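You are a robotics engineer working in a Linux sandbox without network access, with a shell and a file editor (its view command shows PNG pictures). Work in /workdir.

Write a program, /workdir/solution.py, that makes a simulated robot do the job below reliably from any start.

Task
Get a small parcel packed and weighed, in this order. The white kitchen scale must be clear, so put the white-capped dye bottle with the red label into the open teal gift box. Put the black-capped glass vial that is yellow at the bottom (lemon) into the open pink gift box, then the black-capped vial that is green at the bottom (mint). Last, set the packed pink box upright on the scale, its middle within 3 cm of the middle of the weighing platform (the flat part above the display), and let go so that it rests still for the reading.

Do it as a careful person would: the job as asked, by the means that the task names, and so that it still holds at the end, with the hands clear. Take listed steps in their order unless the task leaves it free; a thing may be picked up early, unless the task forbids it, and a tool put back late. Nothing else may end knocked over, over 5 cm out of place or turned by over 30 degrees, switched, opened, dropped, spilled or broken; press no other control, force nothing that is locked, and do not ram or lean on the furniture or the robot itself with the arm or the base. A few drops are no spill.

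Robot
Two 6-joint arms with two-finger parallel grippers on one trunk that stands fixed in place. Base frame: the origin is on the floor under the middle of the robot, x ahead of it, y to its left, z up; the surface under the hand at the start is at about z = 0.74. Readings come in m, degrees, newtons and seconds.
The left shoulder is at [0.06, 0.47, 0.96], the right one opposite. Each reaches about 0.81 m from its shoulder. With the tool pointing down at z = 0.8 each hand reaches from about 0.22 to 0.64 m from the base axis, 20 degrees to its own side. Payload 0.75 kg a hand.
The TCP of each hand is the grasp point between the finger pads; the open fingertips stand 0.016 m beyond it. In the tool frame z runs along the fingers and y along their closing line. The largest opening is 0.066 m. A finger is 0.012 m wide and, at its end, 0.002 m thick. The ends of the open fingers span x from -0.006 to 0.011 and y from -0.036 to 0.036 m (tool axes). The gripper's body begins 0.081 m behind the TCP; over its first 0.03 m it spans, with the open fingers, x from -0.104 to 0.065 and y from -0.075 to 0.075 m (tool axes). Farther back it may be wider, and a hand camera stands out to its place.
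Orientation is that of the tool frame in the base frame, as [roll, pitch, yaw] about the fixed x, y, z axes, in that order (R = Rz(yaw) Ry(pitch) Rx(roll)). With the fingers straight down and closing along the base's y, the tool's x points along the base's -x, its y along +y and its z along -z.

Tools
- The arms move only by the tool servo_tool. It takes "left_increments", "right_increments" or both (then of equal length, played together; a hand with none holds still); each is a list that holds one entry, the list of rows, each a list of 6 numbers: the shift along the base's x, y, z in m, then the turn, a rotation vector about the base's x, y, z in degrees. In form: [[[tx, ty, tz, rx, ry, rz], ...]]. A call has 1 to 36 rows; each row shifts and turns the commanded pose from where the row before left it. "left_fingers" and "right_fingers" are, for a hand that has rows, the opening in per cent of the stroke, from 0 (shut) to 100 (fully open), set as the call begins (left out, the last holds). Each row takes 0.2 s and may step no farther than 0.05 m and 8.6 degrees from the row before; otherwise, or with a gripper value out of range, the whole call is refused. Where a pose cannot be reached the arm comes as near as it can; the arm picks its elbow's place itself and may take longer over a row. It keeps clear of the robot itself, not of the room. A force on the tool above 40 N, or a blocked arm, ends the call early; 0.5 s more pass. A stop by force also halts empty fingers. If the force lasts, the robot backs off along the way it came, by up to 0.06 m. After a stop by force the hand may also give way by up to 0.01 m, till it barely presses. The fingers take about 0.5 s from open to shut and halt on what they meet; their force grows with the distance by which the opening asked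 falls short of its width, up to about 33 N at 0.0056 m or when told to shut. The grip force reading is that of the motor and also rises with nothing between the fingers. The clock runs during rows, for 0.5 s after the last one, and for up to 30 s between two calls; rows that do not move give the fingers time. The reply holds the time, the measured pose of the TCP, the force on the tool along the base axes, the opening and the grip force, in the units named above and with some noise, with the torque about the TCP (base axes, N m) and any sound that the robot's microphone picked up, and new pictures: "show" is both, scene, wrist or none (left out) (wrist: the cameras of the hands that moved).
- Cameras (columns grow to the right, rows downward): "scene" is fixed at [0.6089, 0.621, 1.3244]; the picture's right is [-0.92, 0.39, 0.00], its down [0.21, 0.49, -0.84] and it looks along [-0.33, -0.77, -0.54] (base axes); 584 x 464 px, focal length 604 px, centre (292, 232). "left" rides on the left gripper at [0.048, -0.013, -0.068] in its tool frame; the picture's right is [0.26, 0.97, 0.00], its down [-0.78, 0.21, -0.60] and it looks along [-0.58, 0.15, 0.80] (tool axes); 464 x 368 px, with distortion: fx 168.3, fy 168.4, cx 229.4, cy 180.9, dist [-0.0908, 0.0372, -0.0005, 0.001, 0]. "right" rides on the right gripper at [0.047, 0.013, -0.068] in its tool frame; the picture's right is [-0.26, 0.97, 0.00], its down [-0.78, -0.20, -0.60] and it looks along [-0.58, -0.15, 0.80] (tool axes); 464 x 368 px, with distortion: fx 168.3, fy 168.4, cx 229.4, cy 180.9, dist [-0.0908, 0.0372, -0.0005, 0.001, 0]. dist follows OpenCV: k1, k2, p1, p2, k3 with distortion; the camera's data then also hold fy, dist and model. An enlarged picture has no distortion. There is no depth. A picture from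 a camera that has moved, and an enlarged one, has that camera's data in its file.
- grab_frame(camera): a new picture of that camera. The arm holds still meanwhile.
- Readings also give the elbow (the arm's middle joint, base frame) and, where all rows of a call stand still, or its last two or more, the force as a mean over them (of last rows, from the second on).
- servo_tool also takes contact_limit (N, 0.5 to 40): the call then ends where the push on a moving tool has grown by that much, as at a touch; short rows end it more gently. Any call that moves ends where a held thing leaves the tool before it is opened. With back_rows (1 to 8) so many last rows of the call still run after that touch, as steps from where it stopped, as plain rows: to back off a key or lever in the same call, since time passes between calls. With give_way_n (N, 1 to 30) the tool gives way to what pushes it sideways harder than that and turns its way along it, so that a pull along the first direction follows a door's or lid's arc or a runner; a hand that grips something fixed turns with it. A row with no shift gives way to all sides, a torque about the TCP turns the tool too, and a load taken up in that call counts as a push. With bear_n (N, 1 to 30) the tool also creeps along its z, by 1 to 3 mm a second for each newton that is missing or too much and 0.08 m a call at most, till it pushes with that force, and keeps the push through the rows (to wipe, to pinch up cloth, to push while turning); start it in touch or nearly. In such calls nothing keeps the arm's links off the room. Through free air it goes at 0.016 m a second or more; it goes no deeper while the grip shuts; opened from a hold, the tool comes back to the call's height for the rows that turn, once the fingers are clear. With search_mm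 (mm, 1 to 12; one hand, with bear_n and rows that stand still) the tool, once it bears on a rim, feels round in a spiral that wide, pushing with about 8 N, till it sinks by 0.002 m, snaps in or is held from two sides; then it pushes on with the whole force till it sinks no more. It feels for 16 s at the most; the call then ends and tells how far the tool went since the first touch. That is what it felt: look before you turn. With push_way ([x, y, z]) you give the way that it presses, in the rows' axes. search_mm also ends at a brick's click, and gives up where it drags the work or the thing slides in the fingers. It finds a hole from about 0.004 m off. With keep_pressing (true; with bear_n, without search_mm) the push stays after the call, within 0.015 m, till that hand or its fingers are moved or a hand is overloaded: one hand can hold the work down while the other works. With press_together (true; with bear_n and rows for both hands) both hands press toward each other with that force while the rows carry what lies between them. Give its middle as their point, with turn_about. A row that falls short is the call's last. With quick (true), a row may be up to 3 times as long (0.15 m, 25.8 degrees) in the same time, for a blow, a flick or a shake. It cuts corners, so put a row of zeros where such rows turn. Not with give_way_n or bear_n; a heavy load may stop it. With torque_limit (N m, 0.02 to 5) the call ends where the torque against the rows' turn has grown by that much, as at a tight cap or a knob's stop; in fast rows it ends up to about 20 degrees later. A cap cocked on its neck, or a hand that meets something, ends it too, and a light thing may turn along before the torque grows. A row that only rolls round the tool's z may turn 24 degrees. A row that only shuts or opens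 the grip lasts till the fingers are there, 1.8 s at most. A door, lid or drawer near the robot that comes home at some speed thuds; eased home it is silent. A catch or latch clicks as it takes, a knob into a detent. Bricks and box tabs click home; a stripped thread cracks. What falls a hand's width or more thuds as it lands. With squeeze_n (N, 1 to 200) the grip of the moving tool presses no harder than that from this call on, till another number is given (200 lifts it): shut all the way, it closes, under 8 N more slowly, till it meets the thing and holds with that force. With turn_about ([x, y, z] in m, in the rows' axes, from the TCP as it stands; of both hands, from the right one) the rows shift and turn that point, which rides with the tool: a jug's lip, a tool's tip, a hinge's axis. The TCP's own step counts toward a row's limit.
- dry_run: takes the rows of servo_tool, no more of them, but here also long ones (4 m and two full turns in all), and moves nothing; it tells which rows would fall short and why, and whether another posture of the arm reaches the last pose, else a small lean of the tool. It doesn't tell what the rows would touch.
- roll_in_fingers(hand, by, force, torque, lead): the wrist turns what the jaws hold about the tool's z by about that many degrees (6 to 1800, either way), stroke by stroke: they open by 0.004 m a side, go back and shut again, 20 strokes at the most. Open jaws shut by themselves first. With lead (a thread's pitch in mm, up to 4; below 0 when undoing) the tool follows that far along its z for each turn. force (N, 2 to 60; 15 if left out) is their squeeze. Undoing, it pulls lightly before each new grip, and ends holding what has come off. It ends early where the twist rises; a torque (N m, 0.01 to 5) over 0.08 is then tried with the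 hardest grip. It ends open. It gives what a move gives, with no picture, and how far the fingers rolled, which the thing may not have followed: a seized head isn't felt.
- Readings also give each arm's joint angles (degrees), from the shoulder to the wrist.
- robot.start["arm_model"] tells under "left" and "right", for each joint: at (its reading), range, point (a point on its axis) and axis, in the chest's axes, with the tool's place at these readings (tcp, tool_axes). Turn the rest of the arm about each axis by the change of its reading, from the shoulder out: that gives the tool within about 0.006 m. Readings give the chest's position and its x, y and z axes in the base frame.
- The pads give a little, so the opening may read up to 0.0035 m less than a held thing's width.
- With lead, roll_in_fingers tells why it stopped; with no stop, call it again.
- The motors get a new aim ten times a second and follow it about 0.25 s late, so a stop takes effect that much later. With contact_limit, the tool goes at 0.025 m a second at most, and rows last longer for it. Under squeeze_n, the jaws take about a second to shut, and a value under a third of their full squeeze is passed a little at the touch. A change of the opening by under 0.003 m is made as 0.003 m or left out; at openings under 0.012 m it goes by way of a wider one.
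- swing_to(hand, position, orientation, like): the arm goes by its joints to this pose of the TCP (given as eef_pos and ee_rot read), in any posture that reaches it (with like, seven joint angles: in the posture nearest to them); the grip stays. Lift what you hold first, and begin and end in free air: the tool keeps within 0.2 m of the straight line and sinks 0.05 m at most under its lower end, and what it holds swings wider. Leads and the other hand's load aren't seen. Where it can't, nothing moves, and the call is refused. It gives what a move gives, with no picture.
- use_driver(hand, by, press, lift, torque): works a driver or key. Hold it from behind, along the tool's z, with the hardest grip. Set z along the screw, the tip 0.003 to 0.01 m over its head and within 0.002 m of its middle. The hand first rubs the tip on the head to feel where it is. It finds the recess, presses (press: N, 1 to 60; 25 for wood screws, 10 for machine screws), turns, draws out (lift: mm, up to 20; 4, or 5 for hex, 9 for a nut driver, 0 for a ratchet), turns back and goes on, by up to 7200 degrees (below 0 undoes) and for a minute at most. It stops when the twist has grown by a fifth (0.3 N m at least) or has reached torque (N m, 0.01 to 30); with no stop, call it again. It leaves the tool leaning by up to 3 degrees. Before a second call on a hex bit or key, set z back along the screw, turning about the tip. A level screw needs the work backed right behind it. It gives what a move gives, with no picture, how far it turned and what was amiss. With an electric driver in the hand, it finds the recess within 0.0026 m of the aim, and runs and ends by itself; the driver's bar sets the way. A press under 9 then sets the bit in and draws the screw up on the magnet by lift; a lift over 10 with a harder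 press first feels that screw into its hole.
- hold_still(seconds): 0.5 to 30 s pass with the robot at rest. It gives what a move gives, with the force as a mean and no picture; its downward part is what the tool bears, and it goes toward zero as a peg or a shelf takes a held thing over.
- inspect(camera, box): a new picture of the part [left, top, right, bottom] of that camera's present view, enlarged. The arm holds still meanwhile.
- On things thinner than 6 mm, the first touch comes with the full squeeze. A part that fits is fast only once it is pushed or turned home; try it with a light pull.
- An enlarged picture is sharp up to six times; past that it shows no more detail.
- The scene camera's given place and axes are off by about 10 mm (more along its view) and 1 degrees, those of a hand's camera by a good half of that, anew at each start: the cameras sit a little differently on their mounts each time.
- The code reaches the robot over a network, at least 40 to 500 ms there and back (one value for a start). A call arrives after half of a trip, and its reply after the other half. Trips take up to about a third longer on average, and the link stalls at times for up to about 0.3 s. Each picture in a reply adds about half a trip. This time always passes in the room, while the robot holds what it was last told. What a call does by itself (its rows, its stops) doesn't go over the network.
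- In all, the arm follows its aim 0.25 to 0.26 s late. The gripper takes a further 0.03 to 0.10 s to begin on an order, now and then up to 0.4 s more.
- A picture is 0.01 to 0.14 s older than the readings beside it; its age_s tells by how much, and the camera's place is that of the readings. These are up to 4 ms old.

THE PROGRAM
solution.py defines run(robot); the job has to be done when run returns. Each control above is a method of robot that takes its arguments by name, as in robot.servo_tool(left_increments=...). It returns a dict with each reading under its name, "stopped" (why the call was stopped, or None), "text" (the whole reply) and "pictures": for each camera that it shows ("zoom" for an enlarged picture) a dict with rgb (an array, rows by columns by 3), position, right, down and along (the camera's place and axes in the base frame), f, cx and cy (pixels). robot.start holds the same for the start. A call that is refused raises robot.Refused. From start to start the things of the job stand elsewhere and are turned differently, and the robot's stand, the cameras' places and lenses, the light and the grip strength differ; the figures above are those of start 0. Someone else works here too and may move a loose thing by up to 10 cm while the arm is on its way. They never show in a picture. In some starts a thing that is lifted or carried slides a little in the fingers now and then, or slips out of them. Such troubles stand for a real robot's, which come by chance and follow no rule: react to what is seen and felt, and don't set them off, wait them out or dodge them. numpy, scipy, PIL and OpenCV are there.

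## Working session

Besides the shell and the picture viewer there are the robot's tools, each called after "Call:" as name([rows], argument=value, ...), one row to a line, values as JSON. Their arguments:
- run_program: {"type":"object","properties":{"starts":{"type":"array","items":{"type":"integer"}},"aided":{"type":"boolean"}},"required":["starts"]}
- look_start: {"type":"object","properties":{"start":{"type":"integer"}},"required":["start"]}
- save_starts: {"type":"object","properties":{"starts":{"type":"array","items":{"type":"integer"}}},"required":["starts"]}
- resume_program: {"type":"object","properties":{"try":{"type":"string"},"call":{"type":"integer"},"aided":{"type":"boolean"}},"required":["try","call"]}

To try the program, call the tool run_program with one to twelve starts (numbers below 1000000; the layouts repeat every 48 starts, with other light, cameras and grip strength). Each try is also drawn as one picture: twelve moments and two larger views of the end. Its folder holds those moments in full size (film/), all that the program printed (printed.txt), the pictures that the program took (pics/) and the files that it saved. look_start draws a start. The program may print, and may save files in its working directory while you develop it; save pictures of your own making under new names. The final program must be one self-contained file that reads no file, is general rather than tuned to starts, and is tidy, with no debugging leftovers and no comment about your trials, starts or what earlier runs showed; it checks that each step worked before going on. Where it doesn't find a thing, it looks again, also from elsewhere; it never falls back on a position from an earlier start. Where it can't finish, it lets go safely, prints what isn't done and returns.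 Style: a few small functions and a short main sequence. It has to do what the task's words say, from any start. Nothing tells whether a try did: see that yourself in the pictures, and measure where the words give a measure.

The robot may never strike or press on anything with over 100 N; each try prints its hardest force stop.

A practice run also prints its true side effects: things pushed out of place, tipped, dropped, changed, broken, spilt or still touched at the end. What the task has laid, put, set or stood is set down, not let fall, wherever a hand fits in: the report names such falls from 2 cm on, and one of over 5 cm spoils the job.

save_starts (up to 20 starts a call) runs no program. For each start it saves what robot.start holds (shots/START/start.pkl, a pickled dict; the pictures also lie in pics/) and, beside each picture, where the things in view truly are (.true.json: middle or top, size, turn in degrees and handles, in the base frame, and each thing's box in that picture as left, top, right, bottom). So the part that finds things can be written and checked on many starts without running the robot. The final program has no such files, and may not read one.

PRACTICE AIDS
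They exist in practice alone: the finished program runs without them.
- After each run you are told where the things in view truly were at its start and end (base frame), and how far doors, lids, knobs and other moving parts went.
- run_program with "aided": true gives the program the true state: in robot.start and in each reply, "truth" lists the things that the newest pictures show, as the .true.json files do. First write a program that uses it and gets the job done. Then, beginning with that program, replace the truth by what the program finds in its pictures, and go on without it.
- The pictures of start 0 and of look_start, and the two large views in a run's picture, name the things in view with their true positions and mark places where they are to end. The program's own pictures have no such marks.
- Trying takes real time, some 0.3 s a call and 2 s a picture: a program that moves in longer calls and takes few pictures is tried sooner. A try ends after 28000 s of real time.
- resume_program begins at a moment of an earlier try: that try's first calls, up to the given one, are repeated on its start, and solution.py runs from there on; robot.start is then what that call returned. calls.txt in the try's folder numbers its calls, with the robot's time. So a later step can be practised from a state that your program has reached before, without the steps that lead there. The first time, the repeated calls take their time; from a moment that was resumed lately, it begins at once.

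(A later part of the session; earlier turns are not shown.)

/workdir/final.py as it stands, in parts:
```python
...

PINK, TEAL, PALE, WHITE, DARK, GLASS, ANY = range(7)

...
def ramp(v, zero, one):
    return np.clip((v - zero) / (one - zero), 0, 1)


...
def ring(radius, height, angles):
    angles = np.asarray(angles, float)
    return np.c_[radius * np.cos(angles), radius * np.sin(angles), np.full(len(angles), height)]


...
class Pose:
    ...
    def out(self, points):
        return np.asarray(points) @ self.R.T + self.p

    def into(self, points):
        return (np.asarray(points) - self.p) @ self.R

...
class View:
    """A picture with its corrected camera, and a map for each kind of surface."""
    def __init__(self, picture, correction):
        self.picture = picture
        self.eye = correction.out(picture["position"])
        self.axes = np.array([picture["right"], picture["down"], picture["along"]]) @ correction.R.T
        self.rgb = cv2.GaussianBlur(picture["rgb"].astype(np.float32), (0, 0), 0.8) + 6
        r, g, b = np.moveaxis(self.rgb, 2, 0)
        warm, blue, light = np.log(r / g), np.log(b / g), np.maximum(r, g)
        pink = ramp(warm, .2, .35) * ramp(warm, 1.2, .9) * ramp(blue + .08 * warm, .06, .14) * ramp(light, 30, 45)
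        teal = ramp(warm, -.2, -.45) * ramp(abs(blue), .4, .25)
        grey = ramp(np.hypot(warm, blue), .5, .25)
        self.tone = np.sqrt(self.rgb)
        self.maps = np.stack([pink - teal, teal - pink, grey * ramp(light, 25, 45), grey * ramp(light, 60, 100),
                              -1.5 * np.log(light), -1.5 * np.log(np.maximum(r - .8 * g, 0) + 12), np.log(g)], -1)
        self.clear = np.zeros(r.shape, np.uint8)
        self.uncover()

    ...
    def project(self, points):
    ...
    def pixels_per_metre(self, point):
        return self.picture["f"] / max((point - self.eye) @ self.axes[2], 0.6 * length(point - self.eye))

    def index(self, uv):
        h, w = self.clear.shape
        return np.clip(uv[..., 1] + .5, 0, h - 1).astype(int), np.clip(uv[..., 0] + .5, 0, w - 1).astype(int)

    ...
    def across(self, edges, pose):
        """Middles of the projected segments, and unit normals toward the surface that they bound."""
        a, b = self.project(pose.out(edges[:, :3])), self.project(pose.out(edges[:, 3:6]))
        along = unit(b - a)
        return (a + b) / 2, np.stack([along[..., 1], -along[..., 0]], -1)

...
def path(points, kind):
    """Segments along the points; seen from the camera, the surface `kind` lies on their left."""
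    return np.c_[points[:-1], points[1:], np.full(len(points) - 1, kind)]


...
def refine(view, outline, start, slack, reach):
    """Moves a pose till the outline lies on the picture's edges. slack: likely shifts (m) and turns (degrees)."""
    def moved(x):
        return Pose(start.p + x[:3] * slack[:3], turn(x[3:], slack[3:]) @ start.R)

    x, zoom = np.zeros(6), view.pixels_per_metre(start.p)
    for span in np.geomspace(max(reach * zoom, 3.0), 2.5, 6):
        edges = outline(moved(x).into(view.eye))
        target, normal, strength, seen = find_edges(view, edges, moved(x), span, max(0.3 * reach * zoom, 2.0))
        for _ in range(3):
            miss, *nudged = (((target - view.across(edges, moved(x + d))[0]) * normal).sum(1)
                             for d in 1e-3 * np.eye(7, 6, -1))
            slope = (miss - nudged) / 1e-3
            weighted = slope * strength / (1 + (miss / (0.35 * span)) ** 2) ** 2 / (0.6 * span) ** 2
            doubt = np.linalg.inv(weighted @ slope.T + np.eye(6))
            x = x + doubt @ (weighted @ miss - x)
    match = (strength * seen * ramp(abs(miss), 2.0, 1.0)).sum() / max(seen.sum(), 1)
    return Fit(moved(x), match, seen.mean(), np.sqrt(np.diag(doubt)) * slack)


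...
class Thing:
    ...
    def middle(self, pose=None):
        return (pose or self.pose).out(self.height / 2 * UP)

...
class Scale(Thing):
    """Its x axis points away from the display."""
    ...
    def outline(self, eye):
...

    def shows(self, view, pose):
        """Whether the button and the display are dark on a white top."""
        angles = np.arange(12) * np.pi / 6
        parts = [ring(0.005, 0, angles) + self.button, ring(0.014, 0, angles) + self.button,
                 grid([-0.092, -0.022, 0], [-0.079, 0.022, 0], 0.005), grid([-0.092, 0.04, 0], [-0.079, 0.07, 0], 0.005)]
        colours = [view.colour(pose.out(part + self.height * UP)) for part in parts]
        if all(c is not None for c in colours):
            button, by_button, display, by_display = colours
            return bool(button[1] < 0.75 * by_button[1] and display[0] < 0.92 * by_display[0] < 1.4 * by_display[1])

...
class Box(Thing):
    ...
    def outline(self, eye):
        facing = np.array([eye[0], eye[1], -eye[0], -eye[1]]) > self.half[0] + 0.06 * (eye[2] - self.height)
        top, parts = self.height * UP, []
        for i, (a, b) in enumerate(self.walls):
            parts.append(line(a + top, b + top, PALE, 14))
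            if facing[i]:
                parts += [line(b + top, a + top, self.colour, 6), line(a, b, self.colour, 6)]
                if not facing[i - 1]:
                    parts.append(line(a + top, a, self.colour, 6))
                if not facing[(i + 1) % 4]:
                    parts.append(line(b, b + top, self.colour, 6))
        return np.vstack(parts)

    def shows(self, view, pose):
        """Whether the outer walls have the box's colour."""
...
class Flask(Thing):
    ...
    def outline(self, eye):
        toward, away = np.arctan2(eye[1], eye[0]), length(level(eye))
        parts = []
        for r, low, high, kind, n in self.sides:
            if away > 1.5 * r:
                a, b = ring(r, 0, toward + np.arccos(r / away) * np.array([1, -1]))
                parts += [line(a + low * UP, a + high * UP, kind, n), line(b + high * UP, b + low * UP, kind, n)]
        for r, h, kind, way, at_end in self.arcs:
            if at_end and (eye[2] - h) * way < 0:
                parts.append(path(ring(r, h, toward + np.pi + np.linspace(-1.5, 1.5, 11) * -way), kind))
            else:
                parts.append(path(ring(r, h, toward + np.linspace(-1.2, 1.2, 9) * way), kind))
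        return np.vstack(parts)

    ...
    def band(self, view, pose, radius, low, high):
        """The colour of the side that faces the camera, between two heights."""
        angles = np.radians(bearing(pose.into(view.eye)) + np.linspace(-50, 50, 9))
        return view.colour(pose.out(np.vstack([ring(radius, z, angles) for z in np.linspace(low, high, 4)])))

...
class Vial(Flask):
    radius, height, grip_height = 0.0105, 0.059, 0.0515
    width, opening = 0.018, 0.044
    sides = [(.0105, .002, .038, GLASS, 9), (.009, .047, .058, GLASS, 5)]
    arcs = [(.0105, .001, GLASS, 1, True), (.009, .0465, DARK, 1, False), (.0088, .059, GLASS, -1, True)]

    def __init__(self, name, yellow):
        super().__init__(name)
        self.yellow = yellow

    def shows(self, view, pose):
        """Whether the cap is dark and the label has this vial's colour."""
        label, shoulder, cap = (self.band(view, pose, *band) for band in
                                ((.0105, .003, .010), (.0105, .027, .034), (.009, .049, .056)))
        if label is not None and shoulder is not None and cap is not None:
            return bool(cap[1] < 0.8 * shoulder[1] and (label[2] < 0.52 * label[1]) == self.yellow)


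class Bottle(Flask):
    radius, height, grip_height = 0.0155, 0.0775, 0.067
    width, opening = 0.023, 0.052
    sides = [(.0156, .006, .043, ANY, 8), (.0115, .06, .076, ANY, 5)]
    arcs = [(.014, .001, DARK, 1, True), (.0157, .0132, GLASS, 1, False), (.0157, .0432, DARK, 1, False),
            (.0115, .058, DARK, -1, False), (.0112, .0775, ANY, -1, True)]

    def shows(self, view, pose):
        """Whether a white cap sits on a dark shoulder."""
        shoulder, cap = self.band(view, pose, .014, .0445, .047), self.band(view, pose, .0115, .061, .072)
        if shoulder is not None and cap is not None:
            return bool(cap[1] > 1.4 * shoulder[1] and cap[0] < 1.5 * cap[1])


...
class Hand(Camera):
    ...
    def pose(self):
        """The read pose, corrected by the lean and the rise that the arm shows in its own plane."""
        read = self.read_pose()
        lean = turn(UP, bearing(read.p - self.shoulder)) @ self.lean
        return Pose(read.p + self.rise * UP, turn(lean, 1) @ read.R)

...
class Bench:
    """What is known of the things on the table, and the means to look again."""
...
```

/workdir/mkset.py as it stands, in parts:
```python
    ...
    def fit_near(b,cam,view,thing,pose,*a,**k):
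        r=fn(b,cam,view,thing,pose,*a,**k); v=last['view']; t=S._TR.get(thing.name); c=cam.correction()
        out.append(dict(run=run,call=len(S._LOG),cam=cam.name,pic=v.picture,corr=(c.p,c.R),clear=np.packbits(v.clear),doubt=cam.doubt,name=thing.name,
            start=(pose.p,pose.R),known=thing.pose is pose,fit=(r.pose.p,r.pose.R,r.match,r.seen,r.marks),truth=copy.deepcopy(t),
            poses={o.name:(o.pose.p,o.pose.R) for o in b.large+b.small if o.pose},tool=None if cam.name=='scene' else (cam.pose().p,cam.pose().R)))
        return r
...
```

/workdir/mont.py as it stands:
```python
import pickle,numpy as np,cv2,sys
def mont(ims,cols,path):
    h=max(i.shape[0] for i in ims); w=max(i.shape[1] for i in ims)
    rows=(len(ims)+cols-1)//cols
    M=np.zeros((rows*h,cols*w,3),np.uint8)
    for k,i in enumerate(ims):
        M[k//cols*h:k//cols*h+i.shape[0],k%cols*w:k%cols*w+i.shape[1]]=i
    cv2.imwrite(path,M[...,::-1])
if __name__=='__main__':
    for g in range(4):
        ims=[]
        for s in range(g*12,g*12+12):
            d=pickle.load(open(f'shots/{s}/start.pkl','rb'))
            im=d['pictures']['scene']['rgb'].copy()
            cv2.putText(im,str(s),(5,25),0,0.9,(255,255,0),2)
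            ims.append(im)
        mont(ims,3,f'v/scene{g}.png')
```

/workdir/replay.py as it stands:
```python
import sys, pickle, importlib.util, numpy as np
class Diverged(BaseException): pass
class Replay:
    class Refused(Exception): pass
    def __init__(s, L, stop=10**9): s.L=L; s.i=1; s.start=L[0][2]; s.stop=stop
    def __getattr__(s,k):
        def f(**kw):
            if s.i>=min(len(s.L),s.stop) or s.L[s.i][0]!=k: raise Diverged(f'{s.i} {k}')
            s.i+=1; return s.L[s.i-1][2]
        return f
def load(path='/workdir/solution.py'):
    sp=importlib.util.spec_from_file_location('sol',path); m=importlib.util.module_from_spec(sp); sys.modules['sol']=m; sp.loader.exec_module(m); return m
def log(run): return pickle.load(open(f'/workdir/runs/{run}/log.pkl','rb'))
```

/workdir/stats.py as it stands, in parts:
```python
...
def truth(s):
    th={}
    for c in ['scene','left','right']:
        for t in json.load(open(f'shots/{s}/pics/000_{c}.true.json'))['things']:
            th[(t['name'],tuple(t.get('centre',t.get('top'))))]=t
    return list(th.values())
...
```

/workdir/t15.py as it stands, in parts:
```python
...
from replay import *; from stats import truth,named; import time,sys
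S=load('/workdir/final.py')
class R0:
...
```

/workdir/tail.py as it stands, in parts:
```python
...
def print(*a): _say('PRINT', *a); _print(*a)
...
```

```bash
cd /workdir && cat > ds.py <<'E'
import pickle, glob, numpy as np, cv2
from replay import load
from mont import mont
S=load('/workdir/final.py')
def items(name,pat='*'):
    for f in sorted(glob.glob(f'/workdir/sets/{pat}.pkl')):
        for d in pickle.load(open(f,'rb')):
            if d['name']==name: yield d
def view(d):
    v=S.View(d['pic'],S.Pose(*d['corr'])); v.clear=np.unpackbits(d['clear'])[:v.clear.size].reshape(v.clear.shape); return v
def show(view,th,pose,half=.06,n=300,gamma=.6):
    e=th.outline(pose.into(view.eye)); c=view.project(th.middle(pose)); h=int(half*view.pixels_per_metre(th.middle(pose))); k=n/2/h
    M=np.array([[k,0,n/2-k*c[0]],[0,k,n/2-k*c[1]]]); im=cv2.warpAffine((255*(view.picture['rgb']/255)**gamma).astype(np.uint8),M,(n,n),flags=cv2.INTER_CUBIC)
    uv,_=view.across(e,pose); ok=view.clear[view.index(uv)]
    for u,o in zip(uv,ok): cv2.circle(im,tuple(np.round(M@[*u,1]).astype(int)),1,(0,255,0) if o else (255,0,0),-1)
    return im
def label(im,s):
    cv2.putText(im,s,(3,14),0,.45,(255,255,0),1); return im
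E
cat > t17.py <<'E'
from ds import *
th=S.Bottle('b'); ims=[]
for d in items('dye bottle'):
    if d['known'] and d['cam']!='scene' and np.linalg.norm(th.middle(S.Pose(*d['start']))-d['truth']['centre'])<.04:
        p,R,m,s,k=d['fit']; e=(th.middle(S.Pose(p,R))-d['truth']['centre'])*1000
        print(d['run'],d['call'],d['cam'],f'{m:.2f} {s:.2f}',k,e.round(0),'tool',(d['tool'][0]-p).round(3))
        if len(ims)<20: ims.append(label(show(view(d),th,S.Pose(p,R),.05),f"{d['run'][9:]} {d['call']} m{m:.2f} {k}"))
mont(ims,5,'v/w.png')
E
python3 t17.py
```

```text
010_start0 17 left 0.71 1.00 True [-0.  1.  6.] tool [-0.029  0.002  0.185]
010_start0 20 left 0.65 1.00 True [3. 0. 1.] tool [-0.001 -0.003  0.152]
010_start0 25 left 0.63 1.00 True [0. 0. 5.] tool [ 0.003 -0.     0.101]
010_start0 46 left 0.90 1.00 True [-0.  1.  7.] tool [-0.039  0.007  0.205]
010_start1 17 left 0.44 1.00 True [  2. -10.   7.] tool [-0.009  0.012  0.181]
010_start1 24 left 0.43 1.00 True [ 2. -9.  7.] tool [-0.009  0.011  0.181]
010_start1 37 left 0.43 1.00 True [ 3. -9.  7.] tool [-0.007  0.01   0.182]
010_start1 44 left 0.45 1.00 True [ 3. -9.  7.] tool [-0.007  0.01   0.182]
010_start1 59 left 0.57 1.00 True [ 0. -7.  2.] tool [-0.005  0.008  0.185]
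010_start1 68 left 0.58 1.00 True [ 2. -6.  2.] tool [-0.001 -0.002  0.14 ]
010_start1 72 left 0.58 1.00 True [ 2. -5.  3.] tool [-0.001 -0.002  0.106]
010_start1 96 left 0.81 1.00 True [-0. -4.  9.] tool [-0.014  0.008  0.199]
010_start18 17 left 0.45 1.00 True [ 8. -4.  6.] tool [-0.026  0.027  0.184]
010_start18 26 left 0.58 1.00 True [2. 2. 1.] tool [-0.002 -0.001  0.143]
010_start18 29 left 0.59 1.00 True [3. 3. 0.] tool [ 0.002 -0.004  0.112]
010_start18 51 left 0.59 1.00 True [ 1. -2.  4.] tool [-0.008  0.016  0.204]
010_start19 17 left 0.80 1.00 True [-0. -2.  5.] tool [-0.06   0.019  0.183]
010_start19 20 left 0.66 1.00 True [ 4. -9.  5.] tool [0.001 0.008 0.148]
010_start19 24 left 0.60 1.00 True [-0. -0.  3.] tool [ 0.004 -0.007  0.108]
010_start19 48 left 0.87 0.79 True [ 0. -1.  5.] tool [-0.065  0.008  0.206]
010_start36 17 left 0.76 1.00 True [-3. -3.  7.] tool [0.01  0.072 0.178]
010_start36 21 left 0.74 0.87 True [2. 2. 7.] tool [-0.007 -0.008  0.147]
010_start36 23 left 0.77 1.00 True [3. 1. 8.] tool [-0.004 -0.002  0.106]
010_start36 41 left 0.90 0.87 True [-1.  1.  6.] tool [-0.084  0.007  0.209]
010_start5 17 left 0.59 1.00 True [-1. -6.  5.] tool [-0.01   0.012  0.186]
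010_start5 26 left 0.55 1.00 True [ 1. -8.  2.] tool [-0.002  0.     0.143]
010_start5 30 left 0.57 1.00 False [  4. -10.   7.] tool [-0.002 -0.002  0.107]
010_start5 36 left 0.58 1.00 True [ 1. -7.  4.] tool [-0.001 -0.001  0.19 ]
010_start5 44 left 0.63 1.00 True [ 1. -8.  2.] tool [-0.018  0.003  0.193]
010_start5 54 left 0.70 1.00 True [ 0. -7.  2.] tool [ 0.001 -0.001  0.139]
010_start5 57 left 0.52 1.00 False [ 9. -7.  5.] tool [-0.009 -0.     0.106]
010_start5 60 left 0.63 1.00 True [ 0. -7.  3.] tool [-0.003  0.005  0.19 ]
010_start5 71 left 0.48 1.00 True [  2. -14.   7.] tool [-0.003  0.027  0.185]
010_start5 79 left 0.70 1.00 True [  1. -10.   6.] tool [ 0.005 -0.009  0.149]
010_start5 82 left 0.55 1.00 False [  1. -16.   3.] tool [-0.001  0.009  0.104]
010_start5 85 left 0.71 1.00 True [ 2. -9.  7.] tool [-0.005  0.005  0.189]
010_start5 89 left 0.55 1.00 True [ 3. -9.  8.] tool [-0.006  0.009  0.186]
010_start5 98 left 0.67 1.00 True [  3. -10.   7.] tool [-0.002  0.003  0.14 ]
010_start5 104 left 0.53 1.00 False [  4. -11.   7.] tool [-0.     0.001  0.105]
010_start5 109 left 0.59 1.00 True [ 2. -8.  8.] tool [-0.002  0.     0.184]
010_start5 117 left 0.61 1.00 True [ 1. -8.  3.] tool [-0.012  0.002  0.198]
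010_start5 126 left 0.75 1.00 True [ 0. -7.  2.] tool [ 0.003 -0.005  0.149]
010_start5 128 left 0.63 1.00 True [ 1. -7.  2.] tool [ 0.001 -0.002  0.108]
010_start5 146 left 0.66 1.00 True [ 1. -3.  7.] tool [-0.001  0.     0.189]
```

View /workdir/v/w.png

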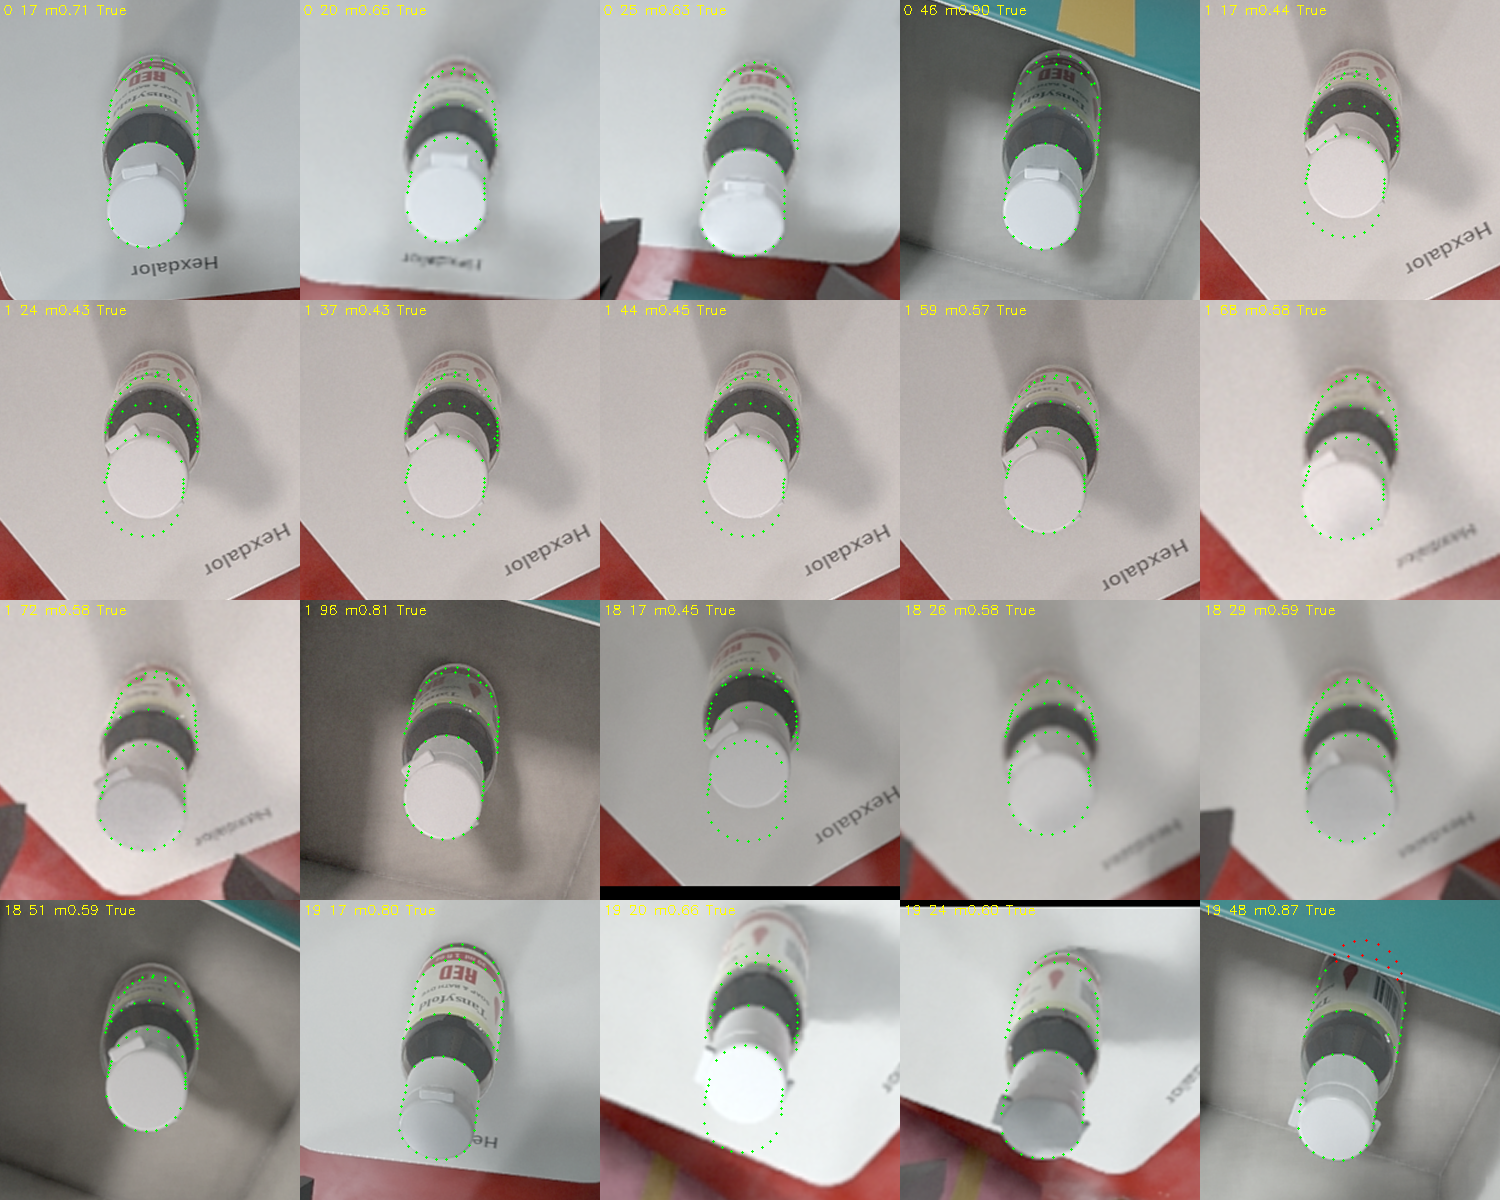

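```bash
cd /workdir && cat > t18.py <<'E'
from ds import *; import sys
from types import SimpleNamespace as NS
D=[d for d in items('dye bottle') if np.linalg.norm(S.Bottle('').middle(S.Pose(*d['start']))-d['truth']['centre'])<.04]
D=[d for i,d in enumerate(D) if i==0 or d['call']!=D[i-1]['call']]
pickle.dump(D,open('sets/bottle.pk','wb')); print(len(D)); print(D[0]['truth'])
E
python3 t18.py
cat > t19.py <<'E'
from ds import *; import sys
D=pickle.load(open('sets/bottle.pk','rb'))
class Cam:
    def __init__(s,d): s.doubt=d['doubt']
    def close_up(s,v,m): return v
def bench(d):
    b=S.Bench.__new__(S.Bench); b.scale,b.pink,b.teal=S.Scale('scale'),S.Box('pink box',0),S.Box('teal box',1)
    b.bottle,b.lemon,b.mint=S.Bottle('dye bottle'),S.Vial('lemon vial',True),S.Vial('mint vial',False); b.large=[b.scale,b.pink,b.teal]; b.small=[b.bottle,b.lemon,b.mint]
    for t in b.large+b.small:
        if t.name in d['poses']: t.pose=S.Pose(*d['poses'][t.name])
    b.mask=lambda *a:None
    return b
if __name__=='__main__':
  ims=[]; E={}
  for d in D:
    b=bench(d); v=view(d); f=b.fit_near(Cam(d),v,b.bottle,S.Pose(*d['start']))
    e=(f.pose.out([0,0,.067])-d['truth']['centre']-[0,0,.0295])*1000
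    E.setdefault(d['run'][9:]+d['cam'][0],[]).append(f"{f.match:.2f}{'' if f.marks else '!'} {e[0]:.0f},{e[1]:.0f},{e[2]:.0f}")
    ims.append((f.match,label(show(v,b.bottle,f.pose,.05,250),f"{d['run'][9:]} {d['call']} m{f.match:.2f} {f.marks}")))
  for k,v in E.items(): print(k,' | '.join(v[:9]))
  print(np.percentile([m for m,_ in ims],[0,10,50,90]))
  mont([i for _,i in sorted(ims,key=lambda x:x[0])[:18]],6,'v/w.png')
E
python3 t19.py
```

```text
106
{'name': 'red dye bottle', 'centre': [0.358, 0.15, 0.792], 'size': [0.031, 0.031, 0.068], 'yaw': -90.0, 'tilt': 0, 'foot_top_z': [0.758, 0.826]}
0s 0.82 8,1,7
0l 0.71 -0,1,5 | 0.65 3,-0,0 | 0.26 13,3,-48 | 0.63 -0,1,4 | 0.28 15,6,-48 | 0.90 -1,1,5
1s 0.88 5,8,-0 | 0.89 -3,-9,3
1l 0.44 3,-9,6 | 0.44 2,-9,6 | 0.45 2,-9,6 | 0.42 2,-9,6 | 0.43 2,-9,6 | 0.46 3,-9,6 | 0.43 3,-9,5 | 0.44 2,-9,6 | 0.56 -0,-7,1
18s 0.89 7,3,4
18l 0.45 8,-4,5 | 0.56 -0,3,3 | 0.58 1,2,-0 | 0.22 5,-8,-48 | 0.59 2,3,-1 | 0.59 1,-1,2 | 0.75 -1,1,7
19s 0.79 -2,8,-11
19l 0.80 -0,-3,4 | 0.66 4,-9,3 | 0.41! 6,-7,-48 | 0.60 -0,0,2 | 0.34 -6,16,-47 | 0.87 -0,-1,4
36s 0.91 -2,-21,9
36l 0.76 -3,-3,6 | 0.74 2,1,6 | 0.77 2,1,7 | 0.90 -1,1,5
5s 0.87 -13,16,7
5l 0.59 -1,-6,4 | 0.60 -0,-6,3 | 0.61 -0,-7,3 | 0.59 -0,-6,3 | 0.08! 6,-11,-48 | 0.55 0,-8,1 | 0.57! 4,-10,6 | 0.58 0,-6,3 | 0.57 3,-8,4
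7l 0.74 2,7,4
[0.0815064  0.36862891 0.58402435 0.79614471]
```

```bash
cd /workdir && sed -i 's/<.04\]/<.04 and d["start"][1][2,2]>.9]/' t18.py && python3 t18.py && sed -i 's/\[0,0,.0295\]/[0,0,.033]/' t19.py && python3 - <<'E'
import re
s=open('final.py').read()
old=s[s.index("        for r, h, kind, way, at_end in self.arcs:"):s.index("        return np.vstack(parts)\n\n    def aside")]
new='''        for r, h, kind, way, at_end, n in self.arcs:
            if at_end and (eye[2] - h) * way < 0:
                parts.append(path(ring(r, h, toward + np.pi + np.linspace(-1.5, 1.5, n + 3) * -way), kind))
            else:
                parts.append(path(ring(r, h, toward + np.linspace(-1.2, 1.2, n + 1) * way), kind))
'''
s=s.replace(old,new)
s=s.replace("arcs = [(.0105, .001, GLASS, 1, True), (.009, .0465, DARK, 1, False), (.0088, .059, GLASS, -1, True)]","arcs = [(.0105, .001, GLASS, 1, True, 8), (.009, .0465, DARK, 1, False, 8), (.0088, .059, GLASS, -1, True, 8)]")
old=s[s.index("    sides = [(.0156"):s.index('    def shows(self, view, pose):\n        """Whether a white cap')]
new='''    sides = [(.0156, .008, .04, ANY, 4), (.014, .044, .049, DARK, 3), (.0115, .06, .076, ANY, 3)]
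    arcs = [(.0157, .0132, UNRED, 1, False, 6), (.0157, .0432, DARK, 1, False, 12),
            (.0115, .058, DARK, -1, False, 12), (.0112, .0775, ANY, -1, True, 6)]

'''
s=s.replace(old,new)
s=s.replace("PINK, TEAL, PALE, WHITE, DARK, GLASS, ANY = range(7)","PINK, TEAL, PALE, WHITE, DARK, GLASS, UNRED, ANY = range(8)")
s=s.replace("+ 12), np.log(g)], -1)","+ 12), -3 * warm, np.log(g)], -1)")
open('final.py','w').write(s)
E
python3 t19.py
```

```text
93
{'name': 'red dye bottle', 'centre': [0.358, 0.15, 0.792], 'size': [0.031, 0.031, 0.068], 'yaw': -90.0, 'tilt': 0, 'foot_top_z': [0.758, 0.826]}
0s 0.80 8,3,6
0l 0.85 -0,1,1 | 0.81 2,-0,-2 | 0.78 -0,1,1 | 0.86 -0,1,1
1s 0.89 6,10,-2 | 0.84 -2,-9,0
1l 0.67 -2,-5,4 | 0.65 -2,-5,3 | 0.65 -2,-5,3 | 0.55 -0,-6,-2 | 0.66 -2,-5,3 | 0.61 -2,-5,3 | 0.54 -0,-7,-1 | 0.53 -0,-6,-1 | 0.53 -0,-6,-1
18s 0.96 7,4,-1
18l 0.71 -1,3,2 | 0.68 -1,3,2 | 0.77 1,2,-2 | 0.72 1,4,-1 | 0.63 0,-1,-0 | 0.66 0,-1,0
19s 0.79 -2,9,-15
19l 0.90 -0,-3,0 | 0.76 1,1,-2 | 0.80 0,0,-1 | 0.92 0,-2,0
36s 0.89 -2,-21,6
36l 0.87 -3,-3,3 | 0.83 3,2,2 | 0.86 2,1,4 | 0.96 -0,1,1
5s 0.84 -12,16,4
5l 0.74 -1,-6,2 | 0.73 -1,-6,1 | 0.75 -1,-6,2 | 0.73 -1,-6,2 | 0.66 -1,-6,1 | 0.69 -2,-6,0 | 0.65 -1,-6,2 | 0.66 -0,-6,2 | 0.65 -0,-6,2
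7l 0.59 2,8,1
[0.52320236 0.57135088 0.71431102 0.86272281]
```

View /workdir/v/w.png

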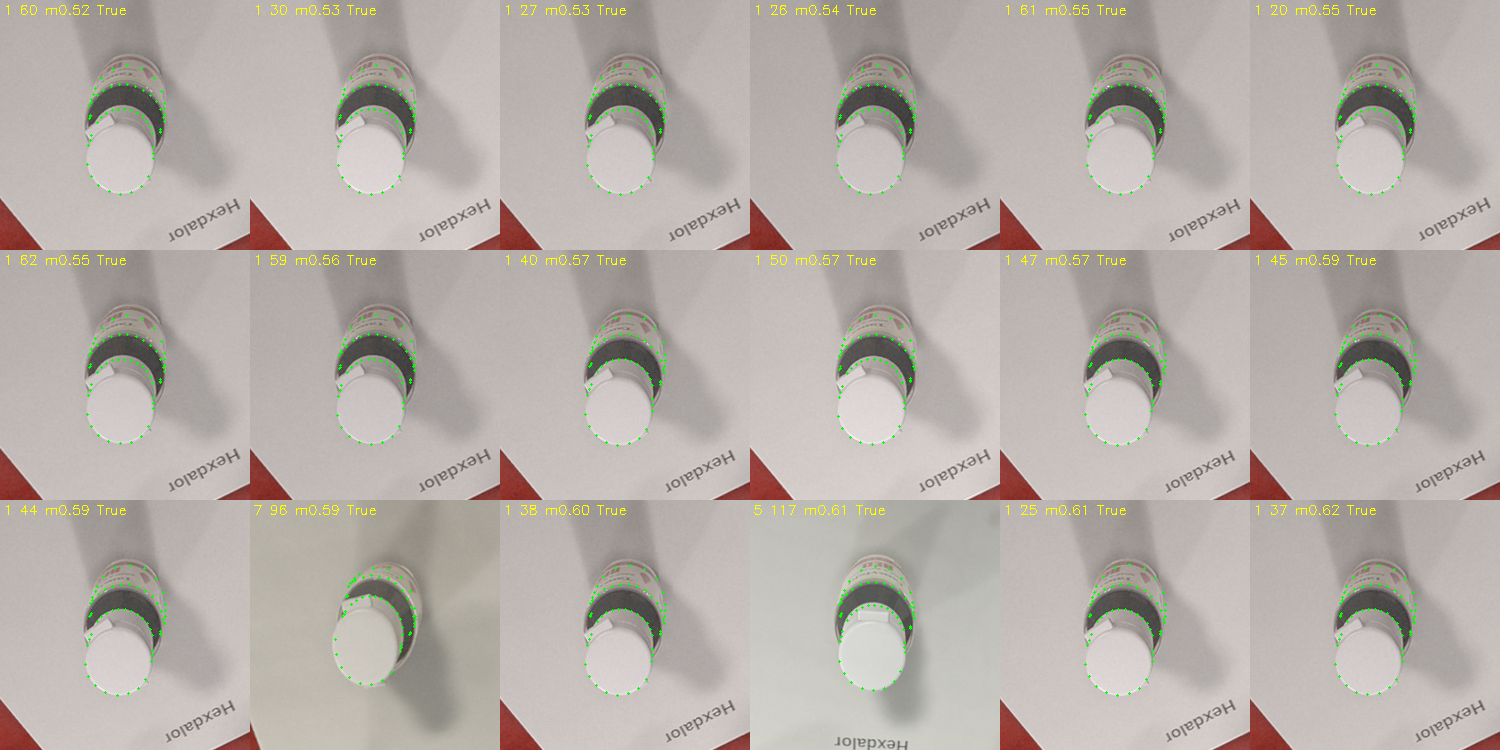

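```bash
cd /workdir && python3 - <<'E'
s=open('final.py').read()
s=s.replace("(.0157, .0432, DARK, 1, False, 12)","(.0143, .042, DARK, 1, False, 12)")
s=s.replace("ramp(abs(miss), 2.0, 1.0)).sum()","ramp(abs(miss) / max(0.0006 * zoom, 1), 2.0, 1.0)).sum()")
open('final.py','w').write(s)
E
python3 t19.py
```

```text
0s 0.94 8,3,6
0l 0.85 -0,1,1 | 0.78 -0,0,0 | 0.81 -1,1,1 | 0.88 -0,1,1
1s 0.93 7,10,-1 | 0.93 -2,-8,1
1l 0.84 -2,-5,4 | 0.83 -2,-4,3 | 0.83 -2,-5,4 | 0.81 -2,-4,4 | 0.82 -2,-5,4 | 0.81 -2,-5,4 | 0.82 -2,-4,4 | 0.83 -2,-4,4 | 0.82 -2,-4,4
18s 0.99 9,0,4
18l 0.78 -1,3,2 | 0.78 -1,4,2 | 0.71 -1,4,1 | 0.75 1,4,-0 | 0.90 -1,1,4 | 0.90 -1,1,5
19s 0.92 -2,8,-15
19l 0.90 -1,-2,1 | 0.79 1,1,-1 | 0.81 -0,1,-1 | 0.92 -1,-1,1
36s 0.95 -2,-20,6
36l 0.91 -3,-2,4 | 0.83 2,1,3 | 0.86 2,1,4 | 0.97 -1,1,2
5s 0.90 -13,16,4
5l 0.83 -1,-6,2 | 0.81 -1,-6,1 | 0.84 -1,-6,1 | 0.82 -1,-6,1 | 0.70 -1,-6,1 | 0.76 -2,-6,1 | 0.83 -1,-6,2 | 0.82 -1,-6,2 | 0.84 -1,-6,2
7l 0.84 1,8,3
[0.69665684 0.78544394 0.82837024 0.9074103 ]
```

View /workdir/v/w.png

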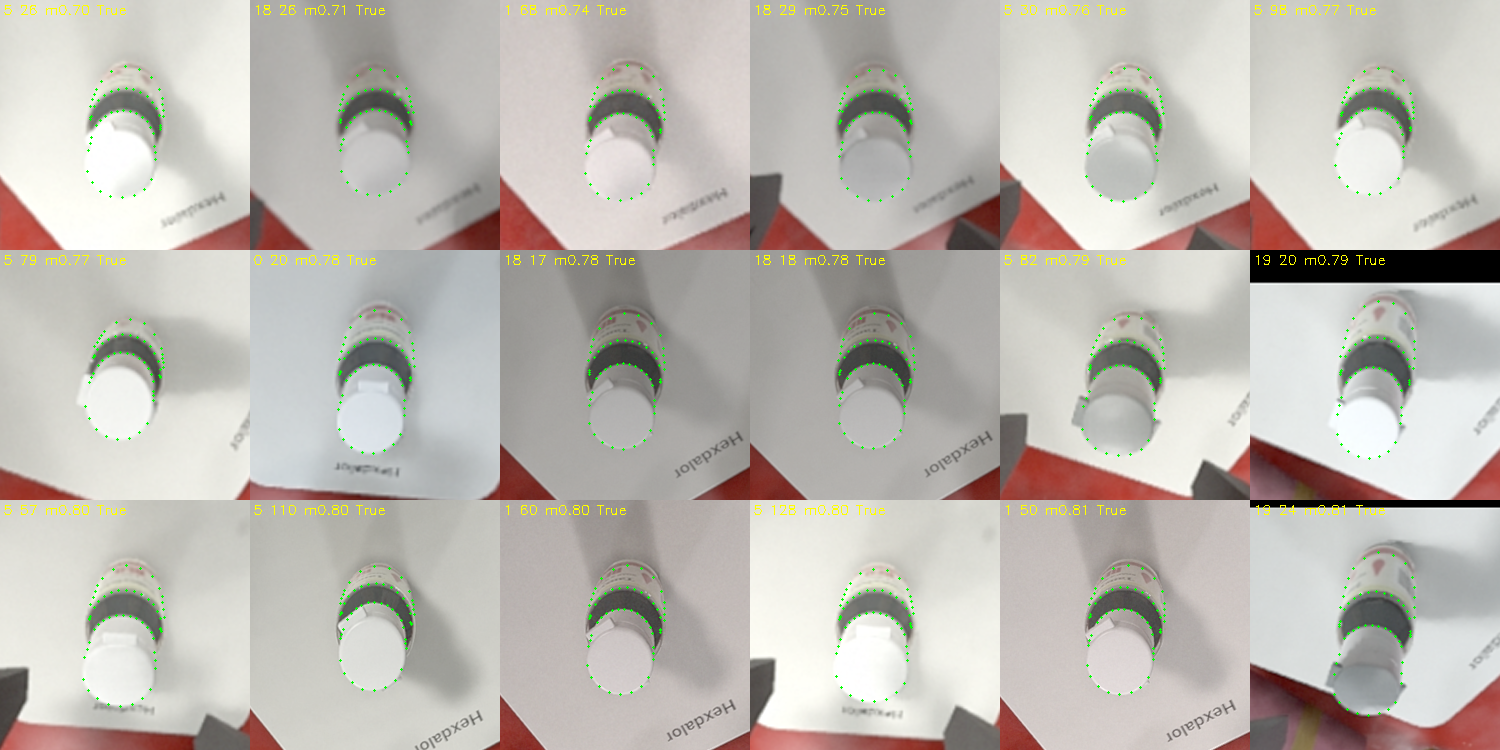

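```bash
cd /workdir && cat > t20.py <<'E'
from t19 import *
from stats import truth
import collections
P=collections.defaultdict(list)
for s in range(48):
    for t in truth(s): P[t['name']].append(t.get('centre',t.get('top')))
for k,v in P.items():
    v=np.array(v); print(k,len(v),v.min(0).round(2),v.max(0).round(2))
out=[]
for d in items('dye bottle'):
    if d['start'][1][2,2]<.9: continue
    b=bench(d); v=view(d); f=b.fit_near(Cam(d),v,b.bottle,S.Pose(*d['start']))
    right=np.linalg.norm(f.pose.p[:2]-d['truth']['centre'][:2])<.03
    if f.marks and f.match>.55:
        a,l=b.bottle.band(v,f.pose,.0157,.009,.012),b.bottle.band(v,f.pose,.0115,.061,.072)
        if a is not None: out.append((right,d['run'][9:],d['cam'],round(f.match,2),np.log(a/l*l[1]/a[1])[[0,2]].round(2),f.pose.p.round(2)))
last=None
for o in sorted(out,key=lambda o:(o[0],o[4][0])):
    if last is None or abs(o[4][0]-last)>.02 or not o[0]: print(*o); last=o[4][0]
E
python3 t20.py
```

```text
red dye bottle 48 [0.31 0.1  0.79] [0.41 0.2  0.79]
gift box 96 [ 0.27 -0.17  0.79] [0.68 0.3  0.79]
lemon scent vial 48 [ 0.43 -0.03  0.77] [0.53 0.07 0.77]
mint scent vial 48 [ 0.37 -0.28  0.77] [ 0.47 -0.18  0.77]
kitchen scale pan 48 [0.31 0.1  0.76] [0.41 0.2  0.76]
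vial cap 96 [ 0.37 -0.28  0.79] [0.53 0.07 0.79]
red dye lid 48 [0.31 0.1  0.83] [0.41 0.2  0.83]
bottle cap 48 [0.31 0.1  0.82] [0.41 0.2  0.82]
kitchen scale tare button 48 [0.2  0.04 0.76] [0.3  0.14 0.76]
kitchen scale 48 [0.29 0.1  0.75] [0.39 0.2  0.75]
spare cup 71 [ 0.46 -0.41  0.76] [ 0.58 -0.21  0.76]
stir stick 30 [ 0.54 -0.19  0.74] [ 0.64 -0.09  0.74]
mould lid 4 [ 0.68 -0.11  0.77] [ 0.73 -0.06  0.77]
measuring jug 2 [ 0.52 -0.52  0.81] [ 0.52 -0.52  0.81]
lamp head 2 [ 0.75 -0.53  1.02] [ 0.75 -0.53  1.02]
glass mixing bowl 1 [0.74 0.34 0.78] [0.74 0.34 0.78]
False 7 left 0.58 [-0.12  0.29] [ 0.84 -0.18  0.74]
False 7 left 0.61 [-0.12  0.37] [ 0.84 -0.18  0.74]
False 7 left 0.58 [-0.12  0.16] [ 0.84 -0.18  0.74]
False 7 left 0.62 [-0.11  0.39] [ 0.84 -0.18  0.74]
False 7 left 0.59 [-0.11  0.37] [ 0.84 -0.18  0.74]
False 7 left 0.57 [-0.11  0.13] [ 0.84 -0.18  0.74]
False 7 left 0.58 [-0.1   0.18] [ 0.84 -0.18  0.74]
False 7 left 0.58 [-0.1   0.17] [ 0.84 -0.18  0.74]
False 7 left 0.56 [-0.09  0.13] [ 0.84 -0.18  0.74]
False 7 left 0.61 [-0.09  0.11] [ 0.84 -0.18  0.74]
False 7 left 0.61 [-0.09  0.1 ] [ 0.84 -0.18  0.74]
False 7 left 0.55 [-0.08  0.1 ] [ 0.84 -0.17  0.74]
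False 7 left 0.58 [-0.08  0.11] [ 0.84 -0.17  0.74]
False 7 left 0.58 [-0.08  0.2 ] [ 0.84 -0.18  0.74]
False 7 left 0.59 [-0.07  0.12] [ 0.84 -0.18  0.74]
False 7 left 0.59 [-0.07  0.12] [ 0.84 -0.17  0.74]
False 7 left 0.59 [-0.07  0.1 ] [ 0.84 -0.18  0.74]
False 7 left 0.6 [-0.07  0.15] [ 0.84 -0.18  0.74]
False 7 left 0.6 [-0.07  0.16] [ 0.84 -0.18  0.74]
False 7 left 0.55 [-0.07  0.12] [ 0.84 -0.17  0.74]
False 7 left 0.55 [-0.07  0.18] [ 0.84 -0.18  0.74]
False 7 left 0.62 [-0.07  0.16] [ 0.84 -0.18  0.74]
False 7 left 0.6 [-0.06  0.12] [ 0.84 -0.17  0.74]
False 7 left 0.61 [-0.06  0.15] [ 0.84 -0.18  0.74]
False 7 left 0.61 [-0.06  0.13] [ 0.84 -0.18  0.74]
False 7 left 0.57 [-0.06  0.13] [ 0.84 -0.18  0.74]
False 7 left 0.6 [-0.05  0.15] [ 0.84 -0.18  0.74]
False 7 left 0.59 [-0.05  0.15] [ 0.84 -0.18  0.74]
False 7 left 0.58 [-0.05  0.12] [ 0.84 -0.18  0.74]
False 7 left 0.56 [-0.05  0.09] [ 0.84 -0.17  0.74]
False 3 scene 0.86 [0.86 0.03] [0.33 0.16 0.74]
True 5 left 0.77 [-0.   -0.01] [0.36 0.14 0.76]
True 5 left 0.76 [ 0.03 -0.03] [0.36 0.14 0.76]
True 5 left 0.7 [ 0.05 -0.04] [0.36 0.14 0.76]
True 0 left 0.78 [ 0.08 -0.04] [0.36 0.15 0.76]
True 1 left 0.83 [ 0.1  -0.03] [0.36 0.15 0.76]
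True 0 left 0.85 [ 0.13 -0.03] [0.36 0.15 0.76]
True 5 left 0.87 [ 0.15 -0.03] [0.36 0.14 0.76]
True 36 left 0.83 [ 0.18 -0.04] [0.36 0.15 0.76]
True 36 left 0.86 [ 0.21 -0.  ] [0.36 0.15 0.76]
True 36 left 0.97 [ 0.27 -0.04] [0.68 0.15 0.75]
True 19 left 0.9 [ 0.3  -0.02] [0.41 0.1  0.76]
True 36 left 0.91 [0.44 0.03] [0.35 0.15 0.76]
True 0 scene 0.94 [0.57 0.02] [0.37 0.15 0.76]
True 36 scene 0.95 [ 0.6 -0. ] [0.36 0.13 0.76]
True 1 scene 0.93 [0.69 0.03] [0.37 0.16 0.76]
True 19 scene 0.92 [0.83 0.04] [0.41 0.11 0.74]
True 18 scene 0.99 [0.86 0.04] [0.37 0.15 0.76]
```

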